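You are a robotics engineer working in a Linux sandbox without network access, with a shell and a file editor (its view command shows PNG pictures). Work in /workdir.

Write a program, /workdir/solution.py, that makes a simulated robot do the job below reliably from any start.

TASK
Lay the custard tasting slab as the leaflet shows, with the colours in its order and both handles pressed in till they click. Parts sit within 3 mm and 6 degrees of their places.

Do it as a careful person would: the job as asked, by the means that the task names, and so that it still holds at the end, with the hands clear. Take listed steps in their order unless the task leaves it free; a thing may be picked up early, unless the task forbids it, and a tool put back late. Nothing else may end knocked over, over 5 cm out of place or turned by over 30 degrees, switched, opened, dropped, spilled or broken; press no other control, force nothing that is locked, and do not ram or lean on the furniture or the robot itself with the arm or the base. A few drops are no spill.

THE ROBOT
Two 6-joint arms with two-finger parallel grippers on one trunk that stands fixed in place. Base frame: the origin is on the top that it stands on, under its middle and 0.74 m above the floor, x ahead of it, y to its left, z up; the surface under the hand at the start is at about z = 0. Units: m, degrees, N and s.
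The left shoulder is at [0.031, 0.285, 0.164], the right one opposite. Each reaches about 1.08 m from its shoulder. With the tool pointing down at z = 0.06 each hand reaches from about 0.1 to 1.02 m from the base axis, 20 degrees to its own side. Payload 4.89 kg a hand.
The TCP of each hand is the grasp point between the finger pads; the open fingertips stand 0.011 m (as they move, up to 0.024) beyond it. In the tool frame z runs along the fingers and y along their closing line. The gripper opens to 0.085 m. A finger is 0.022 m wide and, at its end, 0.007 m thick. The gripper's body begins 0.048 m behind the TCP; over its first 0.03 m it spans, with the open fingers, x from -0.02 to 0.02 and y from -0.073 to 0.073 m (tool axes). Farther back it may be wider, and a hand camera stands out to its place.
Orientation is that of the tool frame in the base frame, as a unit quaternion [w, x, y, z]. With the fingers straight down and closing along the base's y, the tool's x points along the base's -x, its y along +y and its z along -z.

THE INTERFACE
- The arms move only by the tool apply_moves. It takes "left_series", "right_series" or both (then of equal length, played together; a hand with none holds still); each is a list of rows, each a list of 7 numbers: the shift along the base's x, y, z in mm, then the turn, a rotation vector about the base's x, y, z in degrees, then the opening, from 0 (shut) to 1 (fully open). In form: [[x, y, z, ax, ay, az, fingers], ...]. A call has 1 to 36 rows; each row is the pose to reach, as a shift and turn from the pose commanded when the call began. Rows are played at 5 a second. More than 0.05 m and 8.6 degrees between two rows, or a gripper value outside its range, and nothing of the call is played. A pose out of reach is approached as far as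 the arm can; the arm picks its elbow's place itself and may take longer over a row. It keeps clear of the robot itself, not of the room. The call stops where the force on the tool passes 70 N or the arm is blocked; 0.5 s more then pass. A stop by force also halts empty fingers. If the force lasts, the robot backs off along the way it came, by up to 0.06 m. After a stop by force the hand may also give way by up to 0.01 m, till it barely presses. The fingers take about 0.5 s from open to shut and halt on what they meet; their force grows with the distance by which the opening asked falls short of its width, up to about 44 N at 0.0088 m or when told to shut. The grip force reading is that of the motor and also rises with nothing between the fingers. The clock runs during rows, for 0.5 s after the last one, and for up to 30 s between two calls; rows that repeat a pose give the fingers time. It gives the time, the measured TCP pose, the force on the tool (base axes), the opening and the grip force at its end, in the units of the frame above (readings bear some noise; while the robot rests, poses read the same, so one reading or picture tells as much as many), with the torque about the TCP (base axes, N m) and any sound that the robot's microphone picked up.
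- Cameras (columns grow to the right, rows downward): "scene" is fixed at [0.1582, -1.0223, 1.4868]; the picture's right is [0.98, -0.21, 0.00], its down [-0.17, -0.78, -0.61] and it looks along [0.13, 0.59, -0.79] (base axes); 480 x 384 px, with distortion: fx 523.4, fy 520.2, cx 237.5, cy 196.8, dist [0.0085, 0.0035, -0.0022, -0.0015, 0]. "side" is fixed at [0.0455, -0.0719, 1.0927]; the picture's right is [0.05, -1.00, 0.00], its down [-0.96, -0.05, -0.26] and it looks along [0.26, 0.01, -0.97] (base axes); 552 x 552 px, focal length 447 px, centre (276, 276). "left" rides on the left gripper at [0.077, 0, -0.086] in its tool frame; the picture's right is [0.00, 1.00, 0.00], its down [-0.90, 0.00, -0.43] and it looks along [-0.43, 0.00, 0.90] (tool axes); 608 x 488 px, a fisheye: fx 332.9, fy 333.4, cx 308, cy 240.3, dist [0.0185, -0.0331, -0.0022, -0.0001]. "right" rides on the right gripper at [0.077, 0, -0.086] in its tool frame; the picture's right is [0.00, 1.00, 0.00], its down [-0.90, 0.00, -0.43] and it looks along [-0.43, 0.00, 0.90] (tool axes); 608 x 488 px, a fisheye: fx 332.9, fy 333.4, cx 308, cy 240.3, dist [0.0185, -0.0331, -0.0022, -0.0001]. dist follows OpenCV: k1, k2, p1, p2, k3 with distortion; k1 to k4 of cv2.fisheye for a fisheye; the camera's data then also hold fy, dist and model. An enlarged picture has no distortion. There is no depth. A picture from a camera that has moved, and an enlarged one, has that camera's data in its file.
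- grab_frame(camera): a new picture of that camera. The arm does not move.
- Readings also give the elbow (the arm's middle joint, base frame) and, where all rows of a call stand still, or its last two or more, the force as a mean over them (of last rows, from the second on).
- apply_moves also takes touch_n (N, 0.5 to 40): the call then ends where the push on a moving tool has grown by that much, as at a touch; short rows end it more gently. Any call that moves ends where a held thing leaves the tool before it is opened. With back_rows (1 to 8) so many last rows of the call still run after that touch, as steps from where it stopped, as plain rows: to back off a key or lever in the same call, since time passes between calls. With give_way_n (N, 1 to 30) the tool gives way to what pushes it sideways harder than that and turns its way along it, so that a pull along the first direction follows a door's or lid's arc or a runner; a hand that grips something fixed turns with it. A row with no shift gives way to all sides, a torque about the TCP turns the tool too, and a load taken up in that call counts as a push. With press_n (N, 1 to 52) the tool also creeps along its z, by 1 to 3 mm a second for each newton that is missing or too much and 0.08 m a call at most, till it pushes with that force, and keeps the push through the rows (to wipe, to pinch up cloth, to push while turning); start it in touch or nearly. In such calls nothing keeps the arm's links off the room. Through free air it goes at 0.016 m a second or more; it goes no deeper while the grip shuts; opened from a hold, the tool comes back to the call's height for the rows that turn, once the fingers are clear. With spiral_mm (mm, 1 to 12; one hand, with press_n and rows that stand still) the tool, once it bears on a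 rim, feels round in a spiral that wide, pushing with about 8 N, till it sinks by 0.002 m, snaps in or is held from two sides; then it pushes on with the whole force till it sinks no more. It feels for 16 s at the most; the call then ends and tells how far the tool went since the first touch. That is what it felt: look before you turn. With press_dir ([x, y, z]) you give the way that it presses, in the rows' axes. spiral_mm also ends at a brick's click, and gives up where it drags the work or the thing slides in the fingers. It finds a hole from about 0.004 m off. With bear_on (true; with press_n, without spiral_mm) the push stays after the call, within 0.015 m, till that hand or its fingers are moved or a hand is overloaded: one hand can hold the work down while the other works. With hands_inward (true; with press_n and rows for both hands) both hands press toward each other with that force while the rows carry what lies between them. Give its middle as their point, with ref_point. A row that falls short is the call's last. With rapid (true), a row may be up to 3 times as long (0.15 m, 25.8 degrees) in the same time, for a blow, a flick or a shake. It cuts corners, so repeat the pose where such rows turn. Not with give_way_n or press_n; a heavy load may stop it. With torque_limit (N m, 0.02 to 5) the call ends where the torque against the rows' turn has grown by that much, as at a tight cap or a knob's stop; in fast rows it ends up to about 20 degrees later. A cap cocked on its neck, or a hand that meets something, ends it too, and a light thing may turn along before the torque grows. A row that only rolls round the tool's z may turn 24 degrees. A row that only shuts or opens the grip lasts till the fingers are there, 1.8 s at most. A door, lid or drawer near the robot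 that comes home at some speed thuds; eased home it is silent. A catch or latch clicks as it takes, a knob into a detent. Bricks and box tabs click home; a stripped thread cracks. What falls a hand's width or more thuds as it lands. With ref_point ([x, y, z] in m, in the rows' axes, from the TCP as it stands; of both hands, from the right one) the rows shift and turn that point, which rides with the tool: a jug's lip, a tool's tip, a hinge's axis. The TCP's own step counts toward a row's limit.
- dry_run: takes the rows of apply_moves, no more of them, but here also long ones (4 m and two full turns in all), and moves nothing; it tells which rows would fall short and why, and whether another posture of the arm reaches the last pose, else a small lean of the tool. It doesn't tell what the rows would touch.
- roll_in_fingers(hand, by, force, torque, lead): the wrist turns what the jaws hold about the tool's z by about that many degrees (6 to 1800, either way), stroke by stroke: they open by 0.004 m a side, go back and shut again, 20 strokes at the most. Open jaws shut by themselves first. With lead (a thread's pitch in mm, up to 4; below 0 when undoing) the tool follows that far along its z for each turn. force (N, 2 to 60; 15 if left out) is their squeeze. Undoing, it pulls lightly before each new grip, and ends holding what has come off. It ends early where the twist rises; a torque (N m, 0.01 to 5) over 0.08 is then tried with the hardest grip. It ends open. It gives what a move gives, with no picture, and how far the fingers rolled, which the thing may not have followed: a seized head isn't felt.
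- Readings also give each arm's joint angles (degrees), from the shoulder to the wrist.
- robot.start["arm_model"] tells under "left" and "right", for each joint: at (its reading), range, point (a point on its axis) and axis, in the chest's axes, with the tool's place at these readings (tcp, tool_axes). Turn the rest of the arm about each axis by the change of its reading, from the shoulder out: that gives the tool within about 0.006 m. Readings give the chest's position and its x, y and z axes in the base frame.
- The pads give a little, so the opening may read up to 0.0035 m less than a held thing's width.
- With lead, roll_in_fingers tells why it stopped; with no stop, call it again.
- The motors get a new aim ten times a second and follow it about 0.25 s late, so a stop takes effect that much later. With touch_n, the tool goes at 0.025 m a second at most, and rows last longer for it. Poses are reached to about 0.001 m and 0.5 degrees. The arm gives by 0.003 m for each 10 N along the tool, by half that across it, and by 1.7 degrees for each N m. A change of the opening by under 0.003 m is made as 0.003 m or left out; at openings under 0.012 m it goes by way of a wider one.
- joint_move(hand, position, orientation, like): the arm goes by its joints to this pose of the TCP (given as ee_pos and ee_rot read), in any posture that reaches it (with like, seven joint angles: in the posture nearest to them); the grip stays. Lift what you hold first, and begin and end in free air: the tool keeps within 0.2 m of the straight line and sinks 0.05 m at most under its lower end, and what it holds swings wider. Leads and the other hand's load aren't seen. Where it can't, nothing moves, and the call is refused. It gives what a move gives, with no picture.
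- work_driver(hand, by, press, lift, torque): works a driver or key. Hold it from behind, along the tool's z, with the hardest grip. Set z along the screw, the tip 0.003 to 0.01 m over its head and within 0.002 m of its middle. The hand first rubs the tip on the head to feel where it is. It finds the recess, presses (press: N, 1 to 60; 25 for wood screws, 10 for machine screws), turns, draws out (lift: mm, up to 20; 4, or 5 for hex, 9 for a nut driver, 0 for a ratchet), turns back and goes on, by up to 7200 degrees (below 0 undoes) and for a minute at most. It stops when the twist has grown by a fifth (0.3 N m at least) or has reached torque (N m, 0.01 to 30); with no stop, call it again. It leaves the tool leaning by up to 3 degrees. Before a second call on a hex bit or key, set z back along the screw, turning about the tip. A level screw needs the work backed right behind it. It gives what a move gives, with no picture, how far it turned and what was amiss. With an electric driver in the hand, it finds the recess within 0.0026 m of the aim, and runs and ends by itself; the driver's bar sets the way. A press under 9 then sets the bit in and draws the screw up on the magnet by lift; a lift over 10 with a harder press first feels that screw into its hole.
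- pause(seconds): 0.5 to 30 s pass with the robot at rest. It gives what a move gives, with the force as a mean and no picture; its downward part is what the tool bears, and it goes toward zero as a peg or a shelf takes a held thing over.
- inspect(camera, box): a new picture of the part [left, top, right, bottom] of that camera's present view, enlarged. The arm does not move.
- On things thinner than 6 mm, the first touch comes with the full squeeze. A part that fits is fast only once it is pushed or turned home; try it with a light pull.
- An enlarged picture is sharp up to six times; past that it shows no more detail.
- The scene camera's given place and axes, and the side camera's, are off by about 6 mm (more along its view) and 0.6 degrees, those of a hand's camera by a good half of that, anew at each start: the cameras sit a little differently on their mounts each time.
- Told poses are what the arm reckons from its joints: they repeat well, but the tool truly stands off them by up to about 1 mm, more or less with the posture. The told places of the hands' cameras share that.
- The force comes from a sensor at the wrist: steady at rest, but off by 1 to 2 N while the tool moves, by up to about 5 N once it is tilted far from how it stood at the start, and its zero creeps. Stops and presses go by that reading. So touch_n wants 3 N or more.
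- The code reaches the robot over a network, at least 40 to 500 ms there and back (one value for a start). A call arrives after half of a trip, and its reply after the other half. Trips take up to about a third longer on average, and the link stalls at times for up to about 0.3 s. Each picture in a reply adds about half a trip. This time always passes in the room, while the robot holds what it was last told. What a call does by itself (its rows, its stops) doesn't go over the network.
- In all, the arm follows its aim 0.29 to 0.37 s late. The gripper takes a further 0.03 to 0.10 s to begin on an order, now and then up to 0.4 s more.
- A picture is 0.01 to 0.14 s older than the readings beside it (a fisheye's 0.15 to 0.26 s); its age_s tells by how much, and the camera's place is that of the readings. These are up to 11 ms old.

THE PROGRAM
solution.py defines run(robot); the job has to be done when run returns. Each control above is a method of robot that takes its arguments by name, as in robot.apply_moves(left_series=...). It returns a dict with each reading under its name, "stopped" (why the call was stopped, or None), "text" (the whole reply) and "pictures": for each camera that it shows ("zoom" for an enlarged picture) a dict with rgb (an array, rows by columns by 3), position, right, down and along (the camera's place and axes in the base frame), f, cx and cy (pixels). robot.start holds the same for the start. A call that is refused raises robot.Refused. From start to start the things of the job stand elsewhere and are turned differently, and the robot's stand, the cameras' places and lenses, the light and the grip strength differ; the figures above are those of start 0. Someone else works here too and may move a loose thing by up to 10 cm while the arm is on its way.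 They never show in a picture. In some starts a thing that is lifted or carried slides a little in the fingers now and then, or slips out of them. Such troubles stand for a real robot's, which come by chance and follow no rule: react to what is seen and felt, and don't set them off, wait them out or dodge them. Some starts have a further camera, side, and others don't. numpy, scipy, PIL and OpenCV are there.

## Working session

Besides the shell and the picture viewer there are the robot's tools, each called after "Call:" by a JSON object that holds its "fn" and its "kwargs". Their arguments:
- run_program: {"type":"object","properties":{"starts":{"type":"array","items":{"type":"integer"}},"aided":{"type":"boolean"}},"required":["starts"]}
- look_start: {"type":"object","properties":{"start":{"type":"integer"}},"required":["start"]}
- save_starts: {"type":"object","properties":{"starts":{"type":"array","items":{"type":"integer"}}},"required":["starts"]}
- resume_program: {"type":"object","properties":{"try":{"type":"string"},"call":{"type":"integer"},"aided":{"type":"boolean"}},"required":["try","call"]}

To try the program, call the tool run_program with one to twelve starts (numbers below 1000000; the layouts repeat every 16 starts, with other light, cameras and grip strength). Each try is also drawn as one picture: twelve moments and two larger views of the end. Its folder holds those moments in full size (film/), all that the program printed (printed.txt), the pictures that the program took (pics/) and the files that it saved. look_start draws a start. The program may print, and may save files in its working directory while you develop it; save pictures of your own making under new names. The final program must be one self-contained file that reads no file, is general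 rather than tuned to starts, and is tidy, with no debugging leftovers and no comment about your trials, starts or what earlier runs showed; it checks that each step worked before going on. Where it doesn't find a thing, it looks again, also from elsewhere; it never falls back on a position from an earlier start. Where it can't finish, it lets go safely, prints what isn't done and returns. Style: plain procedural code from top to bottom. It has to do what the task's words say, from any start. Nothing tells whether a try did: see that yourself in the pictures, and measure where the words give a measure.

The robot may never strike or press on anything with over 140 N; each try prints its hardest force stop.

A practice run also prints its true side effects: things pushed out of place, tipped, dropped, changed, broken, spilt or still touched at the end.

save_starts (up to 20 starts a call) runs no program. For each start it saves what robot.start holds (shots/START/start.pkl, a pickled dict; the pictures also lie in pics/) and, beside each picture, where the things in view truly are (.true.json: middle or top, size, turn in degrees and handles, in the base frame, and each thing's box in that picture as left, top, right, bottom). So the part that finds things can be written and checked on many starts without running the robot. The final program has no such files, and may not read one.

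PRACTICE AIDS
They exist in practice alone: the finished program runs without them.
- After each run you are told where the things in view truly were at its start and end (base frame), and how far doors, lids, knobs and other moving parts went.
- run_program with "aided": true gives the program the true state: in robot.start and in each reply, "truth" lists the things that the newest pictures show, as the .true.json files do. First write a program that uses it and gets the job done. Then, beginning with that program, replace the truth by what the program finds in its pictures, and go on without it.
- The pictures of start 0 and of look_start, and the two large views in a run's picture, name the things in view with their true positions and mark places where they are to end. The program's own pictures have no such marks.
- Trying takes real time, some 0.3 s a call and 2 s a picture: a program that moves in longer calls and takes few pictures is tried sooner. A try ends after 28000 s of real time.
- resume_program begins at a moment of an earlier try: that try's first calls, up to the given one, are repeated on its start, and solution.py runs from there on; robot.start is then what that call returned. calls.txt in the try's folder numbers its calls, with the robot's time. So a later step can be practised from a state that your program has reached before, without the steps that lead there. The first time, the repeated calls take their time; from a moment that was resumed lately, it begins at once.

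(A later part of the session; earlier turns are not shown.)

```bash
cd /workdir && cat src/f_room.py src/g_motion.py src/h_look.py
```

```text
# ---------------------------------------------------------------- room to move

TRANSIT, BACK_OFF = 0.09, 0.05
PARKED = np.array([15, -25, 65, 40, 90, 0])
TRUNK = np.linspace((0.01, 0, 0.03), (-0.2, 0, 0.9), 25)


def surroundings(left_out=None):
    """Points on all that stands about, from the lowest to the highest."""
    absent = [left_out] + [hold.thing for hold in state.holds.values()]
    points = np.vstack([apply(thing.pose, thing.shape.skin) for thing in state.things
                        if thing.pose is not None and not any(thing is other for other in absent)])
    points = points[points[:, 2] > 2 * MM]
    return points[np.argsort(points[:, 2])]


def above(points, height):
    return points[np.searchsorted(points[:, 2], height):]


def underside(T, boxes):
    corners, radii = box_points(T, boxes)
    return (corners[:, 2] - radii).min()


def risen(T, boxes):
    """The pose, raised if need be so that the hand passes over any loose part."""
    return shift(z=max(0, TRANSIT - underside(T, boxes))) @ T


def hand_room(points, T, boxes, enough=0.02):
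    """How far a hand is from the points and from the table, up to what is enough."""
    height = underside(T, boxes)
    points = above(points, height - enough)
    low, high = (boxes[:, :3] - boxes[:, 6:]).min(0), (boxes[:, 3:6] + boxes[:, 6:]).max(0)
    near = (np.abs((points - T[:3, 3]) @ T[:3, :3] - (low + high) / 2) < (high - low) / 2 + enough).all(1)
    return box_distances(points[near], T, boxes).min(initial=min(height, enough))


def arm_room(arm, points):
    """The room that an arm has to spare from the walls, the trunk, the things and itself."""
    corners, radii = box_points(arm.pose, arm.boxes)
    centres, radii = np.vstack([corners, arm.balls]), np.append(radii, np.full(len(arm.balls), LINK_RADIUS))
    wrist = arm.balls[-5:]
    return min((state.walls - centres[:, :2] - radii[:, None]).min(), (cdist(TRUNK, centres) - radii).min() - 0.055,
               cdist(wrist, above(points, wrist[:, 2].min() - 0.1)).min(initial=wrist[:, 2].min()) - LINK_RADIUS - 0.01,
               box_distances(arm.balls[:11], arm.pose, arm.boxes).min() - 0.092)


def hands_apart(A, a_boxes, B, b_boxes):
    sides = ((*box_points(A, a_boxes, LATTICE), B, b_boxes), (*box_points(B, b_boxes, LATTICE), A, a_boxes))
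    return min((box_distances(points, T, boxes) - radii).min() for points, radii, T, boxes in sides)


def arms_apart(a, b):
    """The room between two arms; their links are given 2 cm more than their hands."""
    links = min(cdist(a.balls, b.balls).min() - LINK_RADIUS, box_distances(a.balls, b.pose, b.boxes).min(),
                box_distances(b.balls, a.pose, a.boxes).min()) - LINK_RADIUS - 0.02
    return links if links > 0.2 else min(links, hands_apart(a.pose, a.boxes, b.pose, b.boxes))


def rows_through(hand, corners):
    """Joint angles along straight legs in joint space, as far apart as rows may be."""
    rows = []
    for first, last in zip(corners, corners[1:]):
        shares = np.linspace(0, 1, 25)
        poses = [forward(hand, first + share * (last - first))[0] for share in shares]
        steps = [max(np.linalg.norm(offset) / 0.036, np.linalg.norm(rotation) / 6.5) + 1e-6
                 for offset, rotation in map(difference, poses, poses[1:])]
        run = np.append(0, np.cumsum(steps))
        rows += [first + share * (last - first) for share in np.interp(np.linspace(0, run[-1], int(run[-1]) + 2)[1:], run, shares)]
    return rows


def route(first, last, other, gap, load):
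    """Tool poses that take an arm from one stance to another, clear of everything; None if no way is found."""
    hand, points = first.hand, surroundings()

    def spare(arm):
        return np.array([arm_room(arm, points), hand_room(points, arm.pose, arm.boxes) - 0.018,
                         underside(arm.pose, arm.boxes) - TRANSIT + 0.01, arms_apart(arm, other) - 0.02,
                         0 if load is None else (max(angle(end.pose[:3, 2], -Z) for end in (first, last)) + 10
                                                 - angle(arm.pose[:3, 2], -Z)) * MM])

    ends = [(arm.pose[:3, 3], spare(arm)) for arm in (first, last)]

    def is_clear(arm):
        needed = [np.minimum(0, room + 0.15 * max(0, np.linalg.norm(arm.pose[:3, 3] - at) - 0.03)) for at, room in ends]
        return (spare(arm) > np.minimum(*needed) - 2 * MM).all()

    def detours():
        yield []
        for height in (0.04, 0.1, 0.18):
            yield [reach(hand, shift(z=height) @ arm.pose, gap) for arm in (first, last)]
        for spread in np.linspace(0.03, 0.15, 80):
            middle = forward(hand, first.joints + rng.uniform(0.2, 0.8) * (last.joints - first.joints))[0]
            yield [reach(hand, displaced(middle, rng.normal((0, 0, spread), spread), rng.normal(0, 80 * spread, 3)), gap, load)]
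        yield [stance(hand, PARKED, gap, load)]

    for detour in detours():
        if all(arm and is_clear(arm) for arm in detour):
            arms = [stance(hand, joints, gap, load) for joints in rows_through(hand, [arm.joints for arm in (first, *detour, last)])]
            if all(map(is_clear, arms)):
                return [arm.pose for arm in arms]
    return None


# ---------------------------------------------------------------- moving the arms
# state.holds tells for each hand that holds a thing how it does so: its pose is that of the tool in the thing's frame.

def tool(hand):
    w, x, y, z = state.reply[hand + '_ee_rot']
    return pose(state.reply[hand + '_ee_pos'], Rotation.from_quat([x, y, z, w]).as_matrix())


def opening(hand):
    return round(state.reply[hand + '_grip_width'], 4)


def load(hand):
    hold = state.holds.get(hand)
    return apply(inverse(hold.pose), hold.thing.shape.corners) if hold else None


def present(hand, loaded=True):
    joints = solve(hand, tool(hand))
    if joints is None:
        joints = np.delete(state.reply[hand + '_joint angles'], 2)
    return stance(hand, joints, opening(hand), load(hand) if loaded else None)


def has_hold(hand, width):
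    return -max(1.6 * MM, min(width / 4, 5 * MM)) < opening(hand) - width < 3 * MM


def send(hand, moves, **options):
    """Plays shifts and turns as one call, and keeps track of what the hands hold."""
    rows = [[*map(float, offset / MM), *map(float, rotation), state.gaps[hand] / FULL_GAP] for offset, rotation in moves]
    try:
        state.reply = state.robot.apply_moves(**{hand + '_series': rows}, **options)
    except state.robot.Refused as refusal:
        raise Mishap(f'a move was refused: {refusal}') from None
    dev_reply(hand, rows, options)  # dev
    state.clicks += 'snap' in state.reply['text'] or 'click' in state.reply['text']
    for holder, hold in list(state.holds.items()):
        hold.thing.pose = tool(holder) @ inverse(hold.pose)
        if not has_hold(holder, hold.width):
            del state.holds[holder]
            lose(hold.thing)
            raise Mishap(f'the {hold.thing.shape.name} slipped out')


def play(hand, poses, **options):
    """Moves the tool through the poses, and tells whether a touch ended the move."""
    while poses:
        moves = list(itertools.takewhile(lambda move: np.linalg.norm(move[1]) < 150, (difference(tool(hand), T) for T in poses[:36])))
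        send(hand, moves, **options)
        if state.reply['stopped'] and 'touch_n' in options:
            return True
        offset, rotation = difference(tool(hand), poses[len(moves) - 1])
        if state.reply['stopped'] or np.linalg.norm(offset) > 0.012 or np.linalg.norm(rotation) > 4:
            raise Mishap(f'the {hand} arm did not get through: {state.reply["stopped"] or "it fell short"}')
        poses = poses[len(moves):]
    return False


def glide(hand, T, step=0.02, **options):
    """Moves the tool along a straight line, and tells whether a touch ended the move."""
    start = tool(hand)
    offset, rotation = difference(start, T)
    count = int(max(np.linalg.norm(offset) / step, np.linalg.norm(rotation) / 4)) + 1
    return play(hand, [displaced(start, offset * k / count, rotation * k / count) for k in range(1, count + 1)], **options)


def approach(hand, T):
    """Moves the tool slowly along a line that ought to be free."""
    if glide(hand, T, 0.006, touch_n=6) and np.linalg.norm(difference(tool(hand), T)[0]) > 2 * MM:
        raise Mishap(f'the {hand} hand touched something on its way')


def settle(hand, T):
    for _ in range(3):
        offset, rotation = difference(tool(hand), T)
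        if np.linalg.norm(offset) > 0.35 * MM or np.linalg.norm(rotation) > 0.3:
            glide(hand, T)


def set_fingers(hand, gap):
    state.gaps[hand] = gap
    send(hand, [(np.zeros(3), np.zeros(3))])


def travel(hand, T):
    """Takes the tool to a pose through free air, with an empty hand wide open; the other arm gives way if it must."""
    gap = opening(hand) if hand in state.holds else FULL_GAP
    last = reach(hand, T, gap, load(hand))
    if last is None:
        raise Mishap(f'the {hand} arm cannot reach its goal')
    first = stance(hand, present(hand).joints, gap, load(hand))
    poses = route(first, last, present(OTHER[hand]), gap, load(hand))
    if poses is None and OTHER[hand] not in state.holds and not is_parked(OTHER[hand]) and np.abs(last.joints - PARKED).max() > 1:
        park(OTHER[hand])
        poses = route(first, last, present(OTHER[hand]), gap, load(hand))
    if poses is None:
        raise Mishap(f'the {hand} arm finds no free way')
    state.gaps[hand] = 0 if hand in state.holds else FULL_GAP
    play(hand, poses + [T, T])


def is_parked(hand):
    return np.abs(present(hand).joints - PARKED).max() < 2


def park(hand):
    if not is_parked(hand):
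        travel(hand, forward(hand, PARKED)[0])


def make_room(hand, poses):
    """Parks the other arm if it is near where this one is about to work."""
    arms = [reach(hand, T, FULL_GAP, load(hand)) for T in poses]
    if any(arm and arms_apart(arm, present(OTHER[hand])) < 0.03 for arm in arms):
        park(OTHER[hand])


def withdraw(hand):
    """Brings a hand out from among the things: an empty one along its fingers first, then upward."""
    if hand not in state.holds:
        glide(hand, tool(hand) @ shift(z=-BACK_OFF), 0.012)
        glide(hand, risen(tool(hand), gripper(FULL_GAP)))
    else:
        glide(hand, risen(tool(hand), present(hand).boxes), 0.012)


# ---------------------------------------------------------------- looking

def look(hand, target, radius):
    """An enlarged picture of a ball round the target, from where the hand is."""
    lens, local = state.robot.start['pictures'][hand], apply(inverse(tool(hand) @ CAMERA), target)
    size = np.array(lens['rgb'].shape[1::-1])
    half = min(lens['f'] * np.arctan(radius / np.linalg.norm(local)), size[1] / 2)
    centre = (lens['cx'], lens['cy']) + lens['f'] * np.radians(angle(local, Z)) * unit(local[:2])
    centre = np.clip(centre, half, size - half)
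    reply = state.robot.inspect(camera=hand, box=[int(edge) for edge in (*(centre - half), *(centre + half))])
    return make_view(hand, reply['pictures']['zoom'], {h: present(h, loaded=False) for h in HANDS})


def bearing(tilt, azimuth):
    return turn(Z, azimuth) @ turn(Y, tilt)


def viewpoint(hand, target, distance, drawback, others, heading=None):
    """The tool's pose for a look at the target; drawback rates the directions to look from, others are arms to avoid."""
    points, now, best = surroundings(), present(hand).joints, (np.inf, None)
    bearings = [bearing(tilt, azimuth) for tilt in (0, 15, 25, 35, 45, 55, 65) for azimuth in range(0, 360, 15 if tilt else 360)]
    for cost, B in sorted(((drawback(B[:3, 2]), B) for B in bearings), key=lambda entry: entry[0]):
        if cost > best[0]:
            break
        for scale, spin in itertools.product((1, 0.85, 1.2), range(0, 360, 30)):
            T = pose(target) @ B @ shift(z=distance * scale) @ turn(Z, spin) @ turn(X, 170) @ inverse(CAMERA)
            arm = reach(hand, T, FULL_GAP) if angle(T[:3, 2], -Z) < 60 else None
            if arm:
                effort = np.abs(arm.joints - now).max() / 300 if heading is None else angle(T[:3, 1], turn(Z, heading)[:3, 1]) / 60
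                total = cost + effort + 3 * abs(scale - 1) + (angle(T[:3, 2], -Z) / 70) ** 2
                if (total < best[0] and arm_room(arm, points) > 0.005 and underside(T, arm.boxes) > TRANSIT
                        and hand_room(points, T, arm.boxes, 0.04) > 0.03 and all(arms_apart(arm, other) > 0.025 for other in others)):
                    best = total, T
    if best[1] is None:
        raise Mishap(f'the {hand} hand finds no place to look from')
    return best[1]


def look_from(hand, target, radius, distance, tilt=0, azimuth=0, heading=None):
    """Goes as near to that side of the target as the arm can, and takes a picture."""
    other = present(OTHER[hand]) if OTHER[hand] in state.holds else stance(OTHER[hand], PARKED, FULL_GAP)
    T = viewpoint(hand, target, distance, lambda line: (angle(line, bearing(tilt, azimuth)[:3, 2]) / 12) ** 2, [other], heading)
    make_room(hand, [T])
    travel(hand, T)
    return look(hand, target, radius)


def middle(thing):
    return apply(thing.pose, thing.shape.middle)


def lose(thing):
    """Forgets a thing's pose, but for where it was last."""
    if thing.pose is not None:
        thing.last_place, thing.pose = middle(thing), None


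def survey(hand, centre, radius, wanted):
    """Looks at a part of the table from all round, checks the parts known there and seeks the wanted things."""
    centre = np.array([*centre[:2], 0.02])
    views = [look_from(hand, centre, 1.2 * radius, 0.2 + radius)]
    views += [look_from(hand, centre, radius, 0.17 + radius, 35, azimuth * SIDE[hand]) for azimuth in (80, 170, -100, -10)]
    doubted = []
    for thing in state.things:
        if thing.shape.loose and thing.pose is not None and not thing.laid and sightings(thing, views, thing.pose) > 2:
            T, support = fit(thing, views, thing.pose, springs(2, 4), (3,))
            dev_log('recheck', thing.shape.name, support, *difference(thing.pose, T))  # dev
            thing.pose = T if support > 0.7 else thing.pose
            doubted += [(thing, thing.pose)] * (support <= 0.7)
    for thing, _ in doubted:
        lose(thing)
    sought = [thing for thing in state.things if any(thing is other for other in wanted + [thing for thing, _ in doubted])]
    for _, alike in itertools.groupby(sought, lambda thing: id(thing.shape)):
        find(list(alike), views)
    for thing, T in doubted:
        thing.pose = T if thing.pose is None else thing.pose
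    dev_views('survey', views, state.things)  # dev


def search(things):
    """Looks for lost things, first where they were last and then all over the table, until one of them is found."""
    spots = [thing.last_place for thing in things if thing.last_place is not None][:1]
    spots += sorted(block((0.27, 0.45), (-0.4, -0.2, 0, 0.22, 0.44), [0]), key=lambda spot: np.linalg.norm(spot - spots[0]) if spots else 0)
    for spot in spots:
        survey('left' if spot[1] > 0.03 else 'right', spot, 0.16, things)
        if any(thing.pose is not None for thing in things):
            return
    raise Mishap(f'no {things[0].shape.name} was found')


def register(view, spot):
    """Moves the view so that the slab round the spot lies where it is known to be, and gives that correction."""
    slab = state.slab
    T, support = fit(slab, [view], slab.pose, springs(2, 0.25), (3,), apply(inverse(slab.pose), spot))
    dev_log('register', view.hand, support, apply(T @ inverse(slab.pose), spot) - spot, difference(slab.pose, T)[1])  # dev
    if support < 0.5:
        slab.doubted = True
        raise Mishap('the slab is not where it was')
    correction = slab.pose @ inverse(T)
    view.pose = correction @ view.pose
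    return correction


def find_slab(hand):
    """Finds the slab, with what is laid on it, and fits the hand's camera to it."""
    slab, before = state.slab, state.slab.pose
    for spot in ((0.37, 0.03), (0.33, -0.1), (0.33, 0.16), (0.27, 0.03)):
        view = look_from(hand, np.array([*spot, 0.02]), 0.26, 0.42, heading=0)
        slab.pose = None
        if hand not in state.white:
            take_white(hand, [view], slab)
        find([slab], [view])
        if slab.pose is None:
            continue
        if state.leaflet.pose is None:
            state.leaflet_view = look_from(hand, np.array([0.6, slab.pose[1, 3], 0.12]), 0.24, 0.4, 45, 180)
            find_leaflet(state.leaflet, state.leaflet_view)
        views = [view] + [look_from(hand, slab.pose[:3, 3], 0.17, 0.3, tilt, azimuth * SIDE[hand], heading)
                          for tilt, azimuth, heading in ((25, 90, 90), (35, 180, 0), (25, -60, -90))]
        for _ in range(2):
            share = calibrate(hand, views, slab)
            ways = [fit(slab, views, slab.pose @ turn(Z, yaw), springs((2, 2, 0.2), (0.05, 0.05, 1)), (2,)) for yaw in (0, 180)]
            slab.pose, support = max(ways, key=lambda way: way[1])
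            dev_log('calibrate', hand, share, [w[1] for w in ways], slab.pose[:3, 3], *difference(np.eye(4), state.mount[hand]))  # dev
        dev_views('slab', views, [slab])  # dev
        if share > 0.7 and support > 0.7:
            take_white(hand, views, slab)
            for thing in state.things:
                if thing.laid:
                    thing.pose = slab.pose @ inverse(before) @ thing.pose
            slab.doubted = False
            return
        state.mount[hand] = np.eye(4)
    slab.pose = before
    raise Mishap('the slab was not found')
```

```bash
cd /workdir && cat src/i_plan.py src/j_task.py
```

```text
# ---------------------------------------------------------------- choosing grips
# Every choice has a cost; one that cannot be done is None.

HANDING_OVER = 2.5
ALL_ROUND = range(0, 360, 15)
SLANTS = range(-45, 46, 15)


def leaning(poses):
    """The cost of the tool's tilt; a tilt along the closing line counts more."""
    tilt, roll = np.degrees([np.arccos(np.clip(-poses[..., 2, 2], -1, 1)), np.arcsin(np.clip(np.abs(poses[..., 2, 1]), 0, 1))])
    return np.where((tilt < 63) & (roll < 33), (tilt / 45) ** 2 + (roll / 25) ** 2, np.inf)


def grips(thing, poses):
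    """The grips on a thing that keep the hand upright enough when the thing has one of these poses."""
    found = []

    def pinch(point, width, depths, leans, cost=0, axes=UPRIGHT, rolls=None, rod=False, final=True):
        # The fingertips reach so deep beyond the point; the hand rolls about the axes' z and leans away from it.
        point, up = np.multiply(point, MM), (poses[0] @ axes)[2]
        rolls = rolls or np.add(ALL_ROUND, np.degrees(np.arctan2(up[1], up[0])))
        bases = np.array([pose(point) @ axes @ turn(Z, roll) for roll in rolls])
        for (rank, depth), lean in itertools.product(enumerate(depths), leans):
            tools = bases @ turn(Y, lean) @ DOWN @ shift(z=depth * MM - fingertip(width * MM))
            found.extend(Record(pose=G, point=point, width=width * MM, rod=axes[:3, 2] * rod, final=final, cost=cost + 0.2 * rank, fits=None)
                         for G in tools[np.isfinite(leaning(poses[:, None] @ tools).min(0))])

    if kind_of(thing) == 'pot':
        pinch((0, 0, 30), 56.4, [15], SLANTS)
    elif kind_of(thing) == 'lid':
        pinch((0, 0, 24.5), 16, [7, 4], SLANTS)
        pinch((0, 0, 7.5), 56, [5], range(90, 271, 15), 1, final=False)
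    elif kind_of(thing) == 'shaker':
        for z in (44, 30, 16):
            pinch((0, 0, z), 32.6, [12, 7], ALL_ROUND, (44 - z) / 150)
    elif kind_of(thing) == 'tag':
        pinch((0, 0, 28), 3, [9], SLANTS, rolls=(0, 180))
        pinch((0, 0, 10), 3, [8], range(75, 286, 15), 0.5, rolls=(0, 180), final=False)
        pinch((0, 0, 10), 43.6, [0.6], (0, 180), 1, turn(X, 90), (90, 270), final=False)
    elif kind_of(thing) == 'spoon':
        for z in (-1, -12, -25, -38):
            pinch((0, 0, z), 8.8, [7, 3], ALL_ROUND, abs(z + 12) / 100, rod=True)
    else:
        for slant in (0, -10, 10, -20, 20, -30, 30):
            depths = (np.array([9, 6, 4.2, 3.2]) - 11 * np.sin(np.radians(abs(slant)))) / np.cos(np.radians(slant))
            for y in (0, -10, 10, -19, 19):
                pinch((0, y, 0), 9, depths, (90 + slant, 270 + slant), abs(y) / 60, turn(X, 90), rod=True, final=abs(y) <= 10)
            for y in (-40, 40):
                pinch((0, y, -20), 9, depths, (90 + slant, 270 + slant), 1, rod=True, final=False)
    return found


def kind_of(thing):
    return thing.shape.name.split()[-1]


def openings(grip):
    return [max(grip.width + spare, 13 * MM) for spare in (16 * MM, 8 * MM)]


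def fits(grip, thing):
    """Whether only the pads meet the thing."""
    if grip.fits is None:
        grip.fits = all(box_distances(thing.shape.skin, grip.pose, gripper(gap)).min() > 0.2 * MM
                        for gap in (grip.width + 3 * MM, *openings(grip)))
    return grip.fits


def cheapest(choices, least_costs, evaluate, count=1):
    """The best few choices, evaluated in the order of a cost that each has at least."""
    found = []
    for index in np.argsort(least_costs):
        if least_costs[index] >= (found[count - 1].cost - 0.15 if len(found) >= count else np.inf) or len(found) > count + 20:
            break
        found = sorted(filter(None, found + [evaluate(choices[index])]), key=lambda choice: choice.cost)
    return found[:count]


def stretch(hand, position):
    return (np.linalg.norm(position - shoulder(hand)) / 0.9) ** 2


def access(hand, T, grip, scene):
    """The cost of working the fingers at a pose among the things, and how wide to open them."""
    key = hand, grip.width, tuple(T[:3].round(4).ravel())
    if key in scene.known:
        return scene.known[key]
    scene.known[key], arms = None, []
    backed = T @ shift(z=-BACK_OFF)
    for A in (T, backed, risen(backed, gripper(FULL_GAP)), shift(z=TRANSIT) @ T):
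        arms.append(reach(hand, A, openings(grip)[0]))
        if arms[-1] is None or np.abs(arms[-1].joints - arms[0].joints).max() > 50 or arm_room(arms[-1], scene.points) < 0:
            return None
    if hand_room(scene.near, T, gripper(grip.width), MM) < 0.1 * MM:
        return None
    room, gap = max((min(hand_room(scene.near, T @ shift(z=-2 * MM), gripper(gap), 0.008), (gap - grip.width) / 2) + gap / 50, gap)
                    for gap in openings(grip))
    room -= gap / 50
    if room < 1.5 * MM or any(hand_room(scene.points, arm.pose, arm.boxes, 0.01) < 4 * MM for arm in arms[1:]):
        return None
    apart = min(arms_apart(arm, stance(OTHER[hand], PARKED, FULL_GAP)) for arm in arms[::2])
    if apart < 3 * MM:
        return None
    margin = min(np.minimum(arm.joints - JOINT_LOW, JOINT_HIGH - arm.joints).min() for arm in arms)
    cost = leaning(T) + stretch(hand, T[:3, 3]) + (2 * MM / room) ** 2 + 1 / (1 + margin) + 2 * MM / apart + (arms[0].joints[5] / 400) ** 2
    scene.known[key] = Record(cost=cost, gap=gap)
    return scene.known[key]


def scene_round(position, thing):
    points = surroundings(thing)
    return Record(points=above(points, 0.03), near=points[np.linalg.norm(points - position, axis=1) < 0.2], known={})


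def seats(job):
    """The poses in which a thing is in the job's place."""
    return np.array([state.slab.pose @ job.place @ turn(Z, yaw) for yaw in job.yaws])


def placing(hand, grip, goals, scene):
    """The best way to set a thing down with a grip."""
    def evaluate(goal):
        way = access(hand, goal @ grip.pose, grip, scene)
        return way and Record(cost=way.cost, gap=way.gap, goal=goal, grip=grip)

    least = leaning(goals @ grip.pose) + stretch(hand, goals[0, :3, 3])
    return next(iter(cheapest(goals, least, evaluate)), None) if grip.final else None


def placing_leans(choices, goals):
    poses = np.array([grip.pose for grip in choices])
    return np.where([grip.final for grip in choices], leaning(goals[:, None] @ poses).min(0), np.inf)


def final_grips(hand, thing, goals, scene):
    """The best grips with which a hand could set the thing down."""
    def evaluate(grip):
        way = fits(grip, thing) and placing(hand, grip, goals, scene)
        return way and Record(cost=way.cost + grip.cost, grip=grip)

    choices = [grip for grip in grips(thing, goals[:1]) if grip.final]
    least = placing_leans(choices, goals) + [grip.cost for grip in choices] + stretch(hand, goals[0, :3, 3])
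    return cheapest(choices, least, evaluate, 40 if len(goals) < 3 else 150)


def meeting(giver, held, grip, points):
    """A pose in the air at which one hand can take over a thing that the other holds, or None."""
    taker, a, b = OTHER[giver], held.pose[:3, 2], grip.pose[:3, 2]
    between = pose(axes=np.array([unit(cross(b - a, a + b)), unit(b - a), unit(a + b)]).T)
    for x, y, yaw, pitch in itertools.product((0.24, 0.31), (0, -0.08, 0.08), (0, -25, 25), (0, -20, 20)):
        T = shift(x, y, 0.16) @ turn(Y, pitch) @ turn(Z, yaw + 180 * (taker == 'left')) @ DOWN @ inverse(between)
        arms = [reach(hand, T @ G @ shift(z=-back), FULL_GAP if back else width) for back in (0, 0.1)
                for hand, G, width in ((giver, held.pose, held.width), (taker, grip.pose, grip.width))]
        if (all(arm and arm_room(arm, points) > 0.01 and hand_room(points, arm.pose, arm.boxes, 0.03) > 0.02 for arm in arms)
                and max(np.abs(arms[k].joints - arms[k + 2].joints).max() for k in (0, 1)) < 50 and arms_apart(*arms[:2]) > 2 * MM):
            return T
    return None


def handing_over(giver, held, takers, points):
    """The best way to pass a held thing to the other hand, given that hand's final grips."""
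    def evaluate(taker):
        grip = taker.grip
        rooms = [hands_apart(held.pose, gripper(a), grip.pose, gripper(b))
                 for a, b in ((held.width, openings(grip)[0]), (openings(held)[1], grip.width))]
        T = None if min(rooms) < 3 * MM else held.thing.pose if points is None else meeting(giver, held, grip, points)
        return None if T is None else Record(cost=HANDING_OVER + taker.cost + (3 * MM / min(rooms)) ** 2, grip=grip, pose=T)

    least = [HANDING_OVER + taker.cost if 55 < angle(held.pose[:3, 2], taker.grip.pose[:3, 2]) < 125 else np.inf for taker in takers]
    return next(iter(cheapest(takers, np.array(least), evaluate)), None)


def plan_pick(thing, job):
    """The best hand and grip to pick a thing up with, so that it gets to its place with or without a hand-over."""
    goals, choices = seats(job), grips(thing, thing.pose[None])
    here, there = scene_round(middle(thing), thing), scene_round(goals[0, :3, 3], thing)
    takers = functools.cache(lambda hand: final_grips(hand, thing, goals, there))

    def evaluate(choice):
        hand, grip, direct = choice
        first = fits(grip, thing) and access(hand, thing.pose @ grip.pose, grip, here)
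        then = first and (placing(hand, grip, goals, there) if direct else handing_over(hand, grip, takers(OTHER[hand]), there.points))
        return then and Record(cost=grip.cost + first.cost + then.cost, hand=hand, grip=grip, gap=first.gap)

    picking = leaning(thing.pose @ np.array([grip.pose for grip in choices])) + [grip.cost for grip in choices]
    direct, passed = placing_leans(choices, goals), np.full(len(choices), HANDING_OVER + 0.3)
    least = [picking + stretch(hand, middle(thing)) + then + stretch(placer, goals[0, :3, 3])
             for hand in HANDS for then, placer in ((direct, hand), (passed, OTHER[hand]))]
    ways = [(hand, grip, is_direct) for hand in HANDS for is_direct in (True, False) for grip in choices]
    return next(iter(cheapest(ways, np.concatenate(least), evaluate)), None)


# ---------------------------------------------------------------- picking, passing and placing

HOVER = 0.026
ATTEMPTS = 7


def take_hold(hand, thing, grip):
    """Shuts the fingers on the thing, which they centre between them."""
    set_fingers(hand, 0)
    dev_log('grip', hand, thing.shape.name, opening(hand), grip.width, state.reply[hand + '_contact_force'])  # dev
    if not has_hold(hand, grip.width):
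        set_fingers(hand, openings(grip)[1])
        raise Mishap(f'the fingers missed the {thing.shape.name}')
    offset = apply(inverse(tool(hand)) @ thing.pose, grip.point) - apply(inverse(grip.pose), grip.point)
    state.holds[hand] = Record(**{**vars(grip), 'pose': grip.pose @ pose(-offset * (1, 0, 1)), 'thing': thing})


def release(hand, gap):
    del state.holds[hand]
    set_fingers(hand, gap)


def pick(plan, thing):
    hand, grip = plan.hand, plan.grip
    backed = thing.pose @ grip.pose @ shift(z=-BACK_OFF)
    make_room(hand, [thing.pose @ grip.pose, backed])
    travel(hand, risen(backed, gripper(FULL_GAP)))
    view = look(hand, middle(thing), thing.shape.radius + 0.025)
    T, support = fit(thing, [view], thing.pose, springs((1.5, 1.5, 0.6), 1.5), (3,))
    dev_log('pregrasp', thing.shape.name, support, *difference(thing.pose @ pose(grip.point), T @ pose(grip.point)))  # dev
    dev_views('pre', [view], [thing], T)  # dev
    if support < 0.6 or np.linalg.norm(apply(T, grip.point) - apply(thing.pose, grip.point)) > 3 * MM:
        lose(thing)
        raise Mishap(f'the {thing.shape.name} is not where it was')
    thing.pose = T
    state.gaps[hand] = plan.gap
    try:
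        glide(hand, T @ grip.pose @ shift(z=-BACK_OFF))
        approach(hand, T @ grip.pose @ shift(z=-0.014))
        settle(hand, T @ grip.pose @ shift(z=-0.014))
        approach(hand, T @ grip.pose)
        dev_log('at', *difference(T @ grip.pose, tool(hand)), state.reply[hand + '_contact_force'], state.reply['stopped'] is not None)  # dev
        take_hold(hand, thing, grip)
    except Mishap:
        lose(thing)
        raise
    withdraw(hand)


def measure_hold(hand, views, T):
    """Finds how the thing sits in the fingers, with the tool at T in the views."""
    hold = state.holds[hand]
    guess = T @ inverse(hold.pose)
    closing, rod = T[:3, 1], guess[:3, :3] @ hold.rod
    looseness = np.linalg.inv(springs((3, 0.6, 3), (1, 5, 1), T[:3, :3]))
    looseness[3:, 3:] += np.outer(rod, rod) * np.radians(12) ** 2
    found, support = fit(hold.thing, views, guess, np.linalg.inv(looseness), (4, 2), hold.point)
    dev_log('hold', hold.thing.shape.name, support, *difference(inverse(T) @ guess @ pose(hold.point), inverse(T) @ found @ pose(hold.point)))  # dev
    if support < 0.75:
        guesses = [guess @ pose(hold.point) @ turn(hold.rod, rng.normal(0, 25)) @ turn(hold.pose[:3, 1], rng.normal(0, 15))
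                   @ pose(hold.pose[:3, :3] @ rng.normal(0, (5, 0, 5)) * MM - hold.point) for _ in range(8)]
        fits = [fit(hold.thing, views, other, np.linalg.inv(4 * looseness), (10, 4), hold.point) for other in guesses]
        found, support = max([(found, support + 0.05), *fits], key=lambda result: result[1])
        dev_log('hold again', support, *difference(inverse(T) @ guess @ pose(hold.point), inverse(T) @ found @ pose(hold.point)))  # dev
    dev_views('hold', views, [hold.thing, state.slab], found)  # dev
    if support < 0.5:
        raise Mishap(f'the {hold.thing.shape.name} was not made out in the hand')
    hold.pose = inverse(found) @ T
    hold.thing.pose = tool(hand) @ inverse(hold.pose)


def hand_over(giver, plan):
    taker, grip, hold = OTHER[giver], plan.grip, state.holds[giver]
    thing, gap = hold.thing, openings(plan.grip)[0]
    make_room(giver, [plan.pose @ hold.pose])
    travel(giver, plan.pose @ hold.pose)
    travel(taker, thing.pose @ grip.pose @ shift(z=-0.1))
    measure_hold(giver, [look(hand, middle(thing), thing.shape.radius + 0.015) for hand in HANDS], tool(giver))
    plan = handing_over(giver, hold, [taker for taker in plan.takers if angle(taker.grip.pose[:3, 0], grip.pose[:3, 0]) < 50], None) or plan
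    grip = plan.grip
    state.gaps[taker] = gap
    glide(taker, thing.pose @ grip.pose @ shift(z=-0.07))
    approach(taker, thing.pose @ grip.pose)
    take_hold(taker, thing, grip)
    release(giver, openings(hold)[1])
    glide(giver, tool(giver) @ shift(z=-0.1), 0.012)


def watch(hand, thing, spot, poses):
    """Brings the other hand to where it sees the thing and its place well, clear of these poses of the working hand."""
    points = np.vstack([apply(thing.pose, thing.shape.skin[::20]), spot + lathe((0.01, 0), sides=4)])
    own, arms = (tool(hand) @ CAMERA)[:3, 3] - spot, {hand: present(hand, loaded=False)}

    def drawback(line):
        unseen = hidden(Record(pose=pose(spot + 0.3 * line), arms=arms), points, thing).mean()
        return ((angle(line, Z) - 55) / 25) ** 2 + ((angle(line, own) - 85) / 40) ** 2 + 4 * unseen

    others = list(filter(None, [present(hand)] + [reach(hand, T, FULL_GAP) for T in poses]))
    travel(OTHER[hand], viewpoint(OTHER[hand], spot + 0.02 * Z, 0.3, drawback, others))


def look_at_place(hand, spot):
    """Both hands' views of a place on the slab, and the correction from the first hand's frame to the slab's."""
    views = [look(h, spot + 0.02 * Z, 0.085) for h in (hand, OTHER[hand])]
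    return views, [register(view, spot) for view in views][0]


def misplacement(job, T):
    """How far a pose is from the job's place, and by how much it is turned from it."""
    goal = min(seats(job), key=lambda goal: angle(goal[:3, 0], T[:3, 0]))
    distance = np.linalg.norm(apply(T, job.shape.middle) - apply(goal, job.shape.middle))
    return distance, angle(T[:3, 2], goal[:3, 2]) if job.yaws is ALL_ROUND else np.linalg.norm(difference(T, goal)[1])


def lower(hand, T, forces):
    """Lowers what the hand holds to a pose, a little harder after each touch; tells whether it got there."""
    for force in forces:
        glide(hand, pose(T[:3, 3] * (0, 0, 1) + tool(hand)[:3, 3] * (1, 1, 0) - 4 * MM * Z, tool(hand)[:3, :3]), 0.003, touch_n=force)
        dev_log('lower', force, *difference(T, tool(hand)), state.reply[hand + '_contact_force'], state.reply['stopped'] is not None, state.clicks)  # dev
        if tool(hand)[2, 3] < T[2, 3] + 2 * MM:
            return True
    return False


def place(hand, job, plan):
    hold, goal = state.holds[hand], plan.goal
    thing, spot = hold.thing, apply(state.slab.pose, job.place[:3, 3] * (1, 1, 0))
    hover = shift(z=HOVER) @ goal
    make_room(hand, [goal @ hold.pose])
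    travel(hand, risen(hover @ hold.pose, present(hand).boxes))
    approach(hand, hover @ hold.pose)
    backed = goal @ hold.pose @ shift(z=-BACK_OFF)
    watch(hand, thing, spot, [goal @ hold.pose, backed, risen(backed, gripper(FULL_GAP))])
    for _ in range(3):
        views, correction = look_at_place(hand, spot)
        before = hold.pose
        measure_hold(hand, views, correction @ tool(hand))
        offset, rotation = difference(goal @ before, goal @ hold.pose)
        if np.linalg.norm(offset) < 3 * MM and np.linalg.norm(rotation) < 3:
            break
        if access(hand, goal @ hold.pose, hold, scene_round(spot, thing)) is None:
            raise Mishap(f'the {thing.shape.name} has shifted in the hand')
        approach(hand, inverse(correction) @ hover @ hold.pose)
    T = inverse(correction) @ goal @ hold.pose
    settle(hand, shift(z=0.02) @ T)
    state.clicks = 0
    seated = lower(hand, T, (4, 7, 10))
    if not seated:
        state.reply = state.robot.apply_moves(**{hand + '_series': [[0] * 7] * 3}, press_n=9, spiral_mm=3, press_dir=[0, 0, -1])
        dev_log('spiral', state.reply['text'][-300:], *difference(T, tool(hand)))  # dev
        seated = lower(hand, T, (7,))
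    if not seated:
        raise Mishap(f'the {thing.shape.name} does not go into its place')
    if job.shape is HANDLE:
        for force in (16, 24, 34):
            if not state.clicks or tool(hand)[2, 3] > T[2, 3] + 0.7 * MM and force < 30:
                lower(hand, T, [force])
        if not state.clicks:
            raise Mishap('the handle did not click')
    thing.pose = correction @ thing.pose
    release(hand, plan.gap)
    withdraw(hand)
    set_fingers(hand, FULL_GAP)
    thing.laid = True
    views, _ = look_at_place(hand, spot)
    T, support = fit(thing, views, thing.pose, springs(1.5, 3), (4, 2))
    distance, degrees = misplacement(job, T)
    dev_log('verify', thing.shape.name, support, distance, degrees, *difference(goal, T))  # dev
    dev_views('done', views, [thing, state.slab], T)  # dev
    thing.pose = T
    if job.shape is not HANDLE and (support < 0.55 or distance > 2.6 * MM or degrees > 5.5):
        thing.laid = False
        if support < 0.55:
            lose(thing)
        raise Mishap(f'the {thing.shape.name} does not sit right')


def carry(hand, job):
    """Sets down what the hand holds, or passes it to the other hand if that can do it better."""
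    hold, goals = state.holds[hand], seats(job)
    scene = scene_round(goals[0, :3, 3], hold.thing)
    direct = placing(hand, hold, goals, scene)
    passed = None
    if direct is None or direct.cost > HANDING_OVER + 0.5:
        takers = final_grips(OTHER[hand], hold.thing, goals, scene)
        passed = handing_over(hand, hold, takers, scene.points)
    dev_log('carry', hand, direct and direct.cost, passed and passed.cost)  # dev
    if passed and (direct is None or passed.cost < direct.cost):
        passed.takers = takers
        hand_over(hand, passed)
    elif direct:
        place(hand, job, direct)
    else:
        put_aside(hand)
        raise Mishap(f'the {hold.thing.shape.name} cannot be laid as it is held')


def put_aside(hand):
    """Sets what the hand holds on a free part of the table."""
    hold, points = state.holds[hand], surroundings()
    thing = hold.thing
    T = min((turn(Z, yaw) @ rest @ turn(Z, roll) @ hold.pose for rest in thing.shape.rests for yaw in (0,) for roll in ALL_ROUND), key=leaning)
    T = turn(Z, np.degrees(np.arctan2(*cross(T[:3, 1], tool(hand)[:3, 1])[2:], T[:2, 1] @ tool(hand)[:2, 1]))) @ T
    spots = block(np.arange(0.14, 0.6, 0.02), np.arange(-0.42, 0.56, 0.02), [0])
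    free = np.minimum(cKDTree(points[:, :2]).query(spots[:, :2])[0], 0.09) - 0.03 * np.linalg.norm(spots - middle(thing), axis=1)
    for spot in spots[np.argsort(-free)][:40]:
        down = pose(spot - apply(T @ inverse(hold.pose), thing.shape.middle) * (1, 1, 0)) @ T
        down = shift(z=-apply(down @ inverse(hold.pose), thing.shape.corners)[:, 2].min()) @ down
        if all(reach(hand, shift(z=z) @ down, FULL_GAP) and arm_room(reach(hand, shift(z=z) @ down, FULL_GAP), points) > 0 for z in (0, 0.1)):
            travel(hand, shift(z=0.1) @ down)
            break
    glide(hand, shift(z=-tool(hand)[2, 3]) @ tool(hand), 0.004, touch_n=4)
    release(hand, openings(hold)[0])
    lose(thing)
    withdraw(hand)


def fetch(job):
    """Picks up a thing for the job; one that already lies at its place comes first."""
    things = [thing for thing in state.things if thing.shape is job.shape and not thing.laid]
    if job.thing is not None:
        things = [job.thing]
    if all(thing.pose is None for thing in things):
        search(things)
    known = [thing for thing in things if thing.pose is not None]
    for thing in sorted(known, key=lambda thing: np.linalg.norm(middle(thing) - seats(job)[0, :3, 3]) - 20 * middle(thing)[2]):
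        plan = plan_pick(thing, job)
        dev_log('plan', thing.shape.name, middle(thing), plan and (plan.hand, plan.cost, plan.grip.point, plan.gap, angle((thing.pose @ plan.grip.pose)[:3, 2], -Z)))  # dev
        if plan:
            job.thing = thing
            return pick(plan, thing)
    for thing in known:
        lose(thing)
    raise Mishap(f'no grip on the {job.shape.name} is free')


def clear_away():
    """After a mishap, brings both hands up into free air."""
    for hand in sorted(HANDS, key=lambda hand: hand in state.holds):
        if underside(tool(hand), present(hand).boxes) < TRANSIT - 0.01 or arms_apart(present(hand), present(OTHER[hand])) < 0.015:
            if hand not in state.holds and state.gaps[hand] == 0:
                set_fingers(hand, 0.02)
            withdraw(hand)


def lay(job):
    """Gets one part into its place, trying again after a mishap."""
    mishaps = 0
    while job.thing is None or not job.thing.laid:
        try:
            if mishaps:
                clear_away()
            if state.slab.doubted:
                find_slab(next(hand for hand in HANDS if hand not in state.holds))
            if state.holds:
                carry(next(iter(state.holds)), job)
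            else:
                fetch(job)
        except Mishap as mishap:
            mishaps += 1
            print(f'{job.name}: {mishap}')
            dev_log('MISHAP', job.name, mishap)  # dev
            if mishaps == ATTEMPTS:
                raise


# ---------------------------------------------------------------- the job

def list_jobs(order):
    """The leaflet's steps, one entry for each part."""
    rows = [*((HANDLE, x, 0, 36, (0, 180)) for x in HANDLE_XS),
            *((POTS[flavour], x, POT_Y, -8, ALL_ROUND) for flavour, x in zip(order, POT_XS)),
            *((LID, x, POT_Y, 22, ALL_ROUND) for x in POT_XS),
            *((TAGS[flavour], x, SLOT_Y, -9, (0, 180)) for flavour, x in zip(order, POT_XS)),
            (SHAKER, 0, BACK_Y, -9, ALL_ROUND), *((SPOON, x, BACK_Y, 39, (0,)) for x in SPOON_XS)]
    return [Record(name=f'{form.name} at {x} mm', shape=form, place=shift(x * MM, y * MM, z * MM), yaws=yaws, thing=None)
            for form, x, y, z, yaws in rows]


def add_things(forms):
    things = [Record(shape=form, pose=None, laid=False, last_place=None) for form in forms]
    state.things += things
    return things


def get_bearings():
    """Finds the slab, the leaflet, the walls and the parts, and gives the order of the flavours."""
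    state.slab, state.leaflet, *posts = add_things([SLAB, LEAFLET, POST, POST])
    for post, hand in zip(posts, HANDS):
        post.pose = pose(shoulder(hand) * (1, 1, 0))
    for hand in HANDS:
        park(hand)
    find_slab('right')
    order = read_order(state.leaflet_view, state.leaflet) if state.leaflet.pose is not None else None
    dev_log('order', order, state.leaflet.pose is not None and state.leaflet.pose[:3, 3])  # dev
    beside = state.slab.pose[:3, 3] + 0.34 * Y * [[1], [-1]]
    survey('right', beside[1], 0.2, add_things([BOARDS['right'], *[HANDLE] * 2, *[SPOON] * 4, *TAGS.values()]))
    find_slab('left')
    view = look_from('left', np.array([0.4, 0.42, 0]), 0.4, 0.48)
    edges = (table_edge([view], np.linspace((0.45, 0.3, 0), (0.45, 0.58, 0), 12), X) - 0.04,
             table_edge([view], np.linspace((0.2, 0.45, 0), (0.55, 0.45, 0), 12), Y))
    state.walls = np.maximum(state.walls, edges)
    dev_log('walls', edges)  # dev
    survey('left', beside[0], 0.2, add_things([BOARDS['left'], *POTS.values(), *[LID] * 4, SHAKER]))
    dev_log('missing', [thing.shape.name for thing in state.things if thing.pose is None])  # dev
    return order or FLAVOURS


def run(robot):
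    vars(state).update(robot=robot, reply=robot.start, things=[], holds={}, white={}, clicks=0, walls=np.array([0.63, 0.6]),
                       mount={hand: np.eye(4) for hand in HANDS}, gaps={hand: FULL_GAP for hand in HANDS})
    jobs = list_jobs(FLAVOURS)
    try:
        jobs = list_jobs(get_bearings())
        for job in jobs:
            dev_log('JOB', job.name)  # dev
            lay(job)
    except Mishap as mishap:
        print(f'Stopping: {mishap}')
    for hand in list(state.holds):
        put_aside(hand)
    for hand in HANDS:
        park(hand)
    undone = [job.name for job in jobs if job.thing is None or not job.thing.laid]
    print('Not done: ' + ', '.join(undone) if undone else 'The slab is laid.')
```

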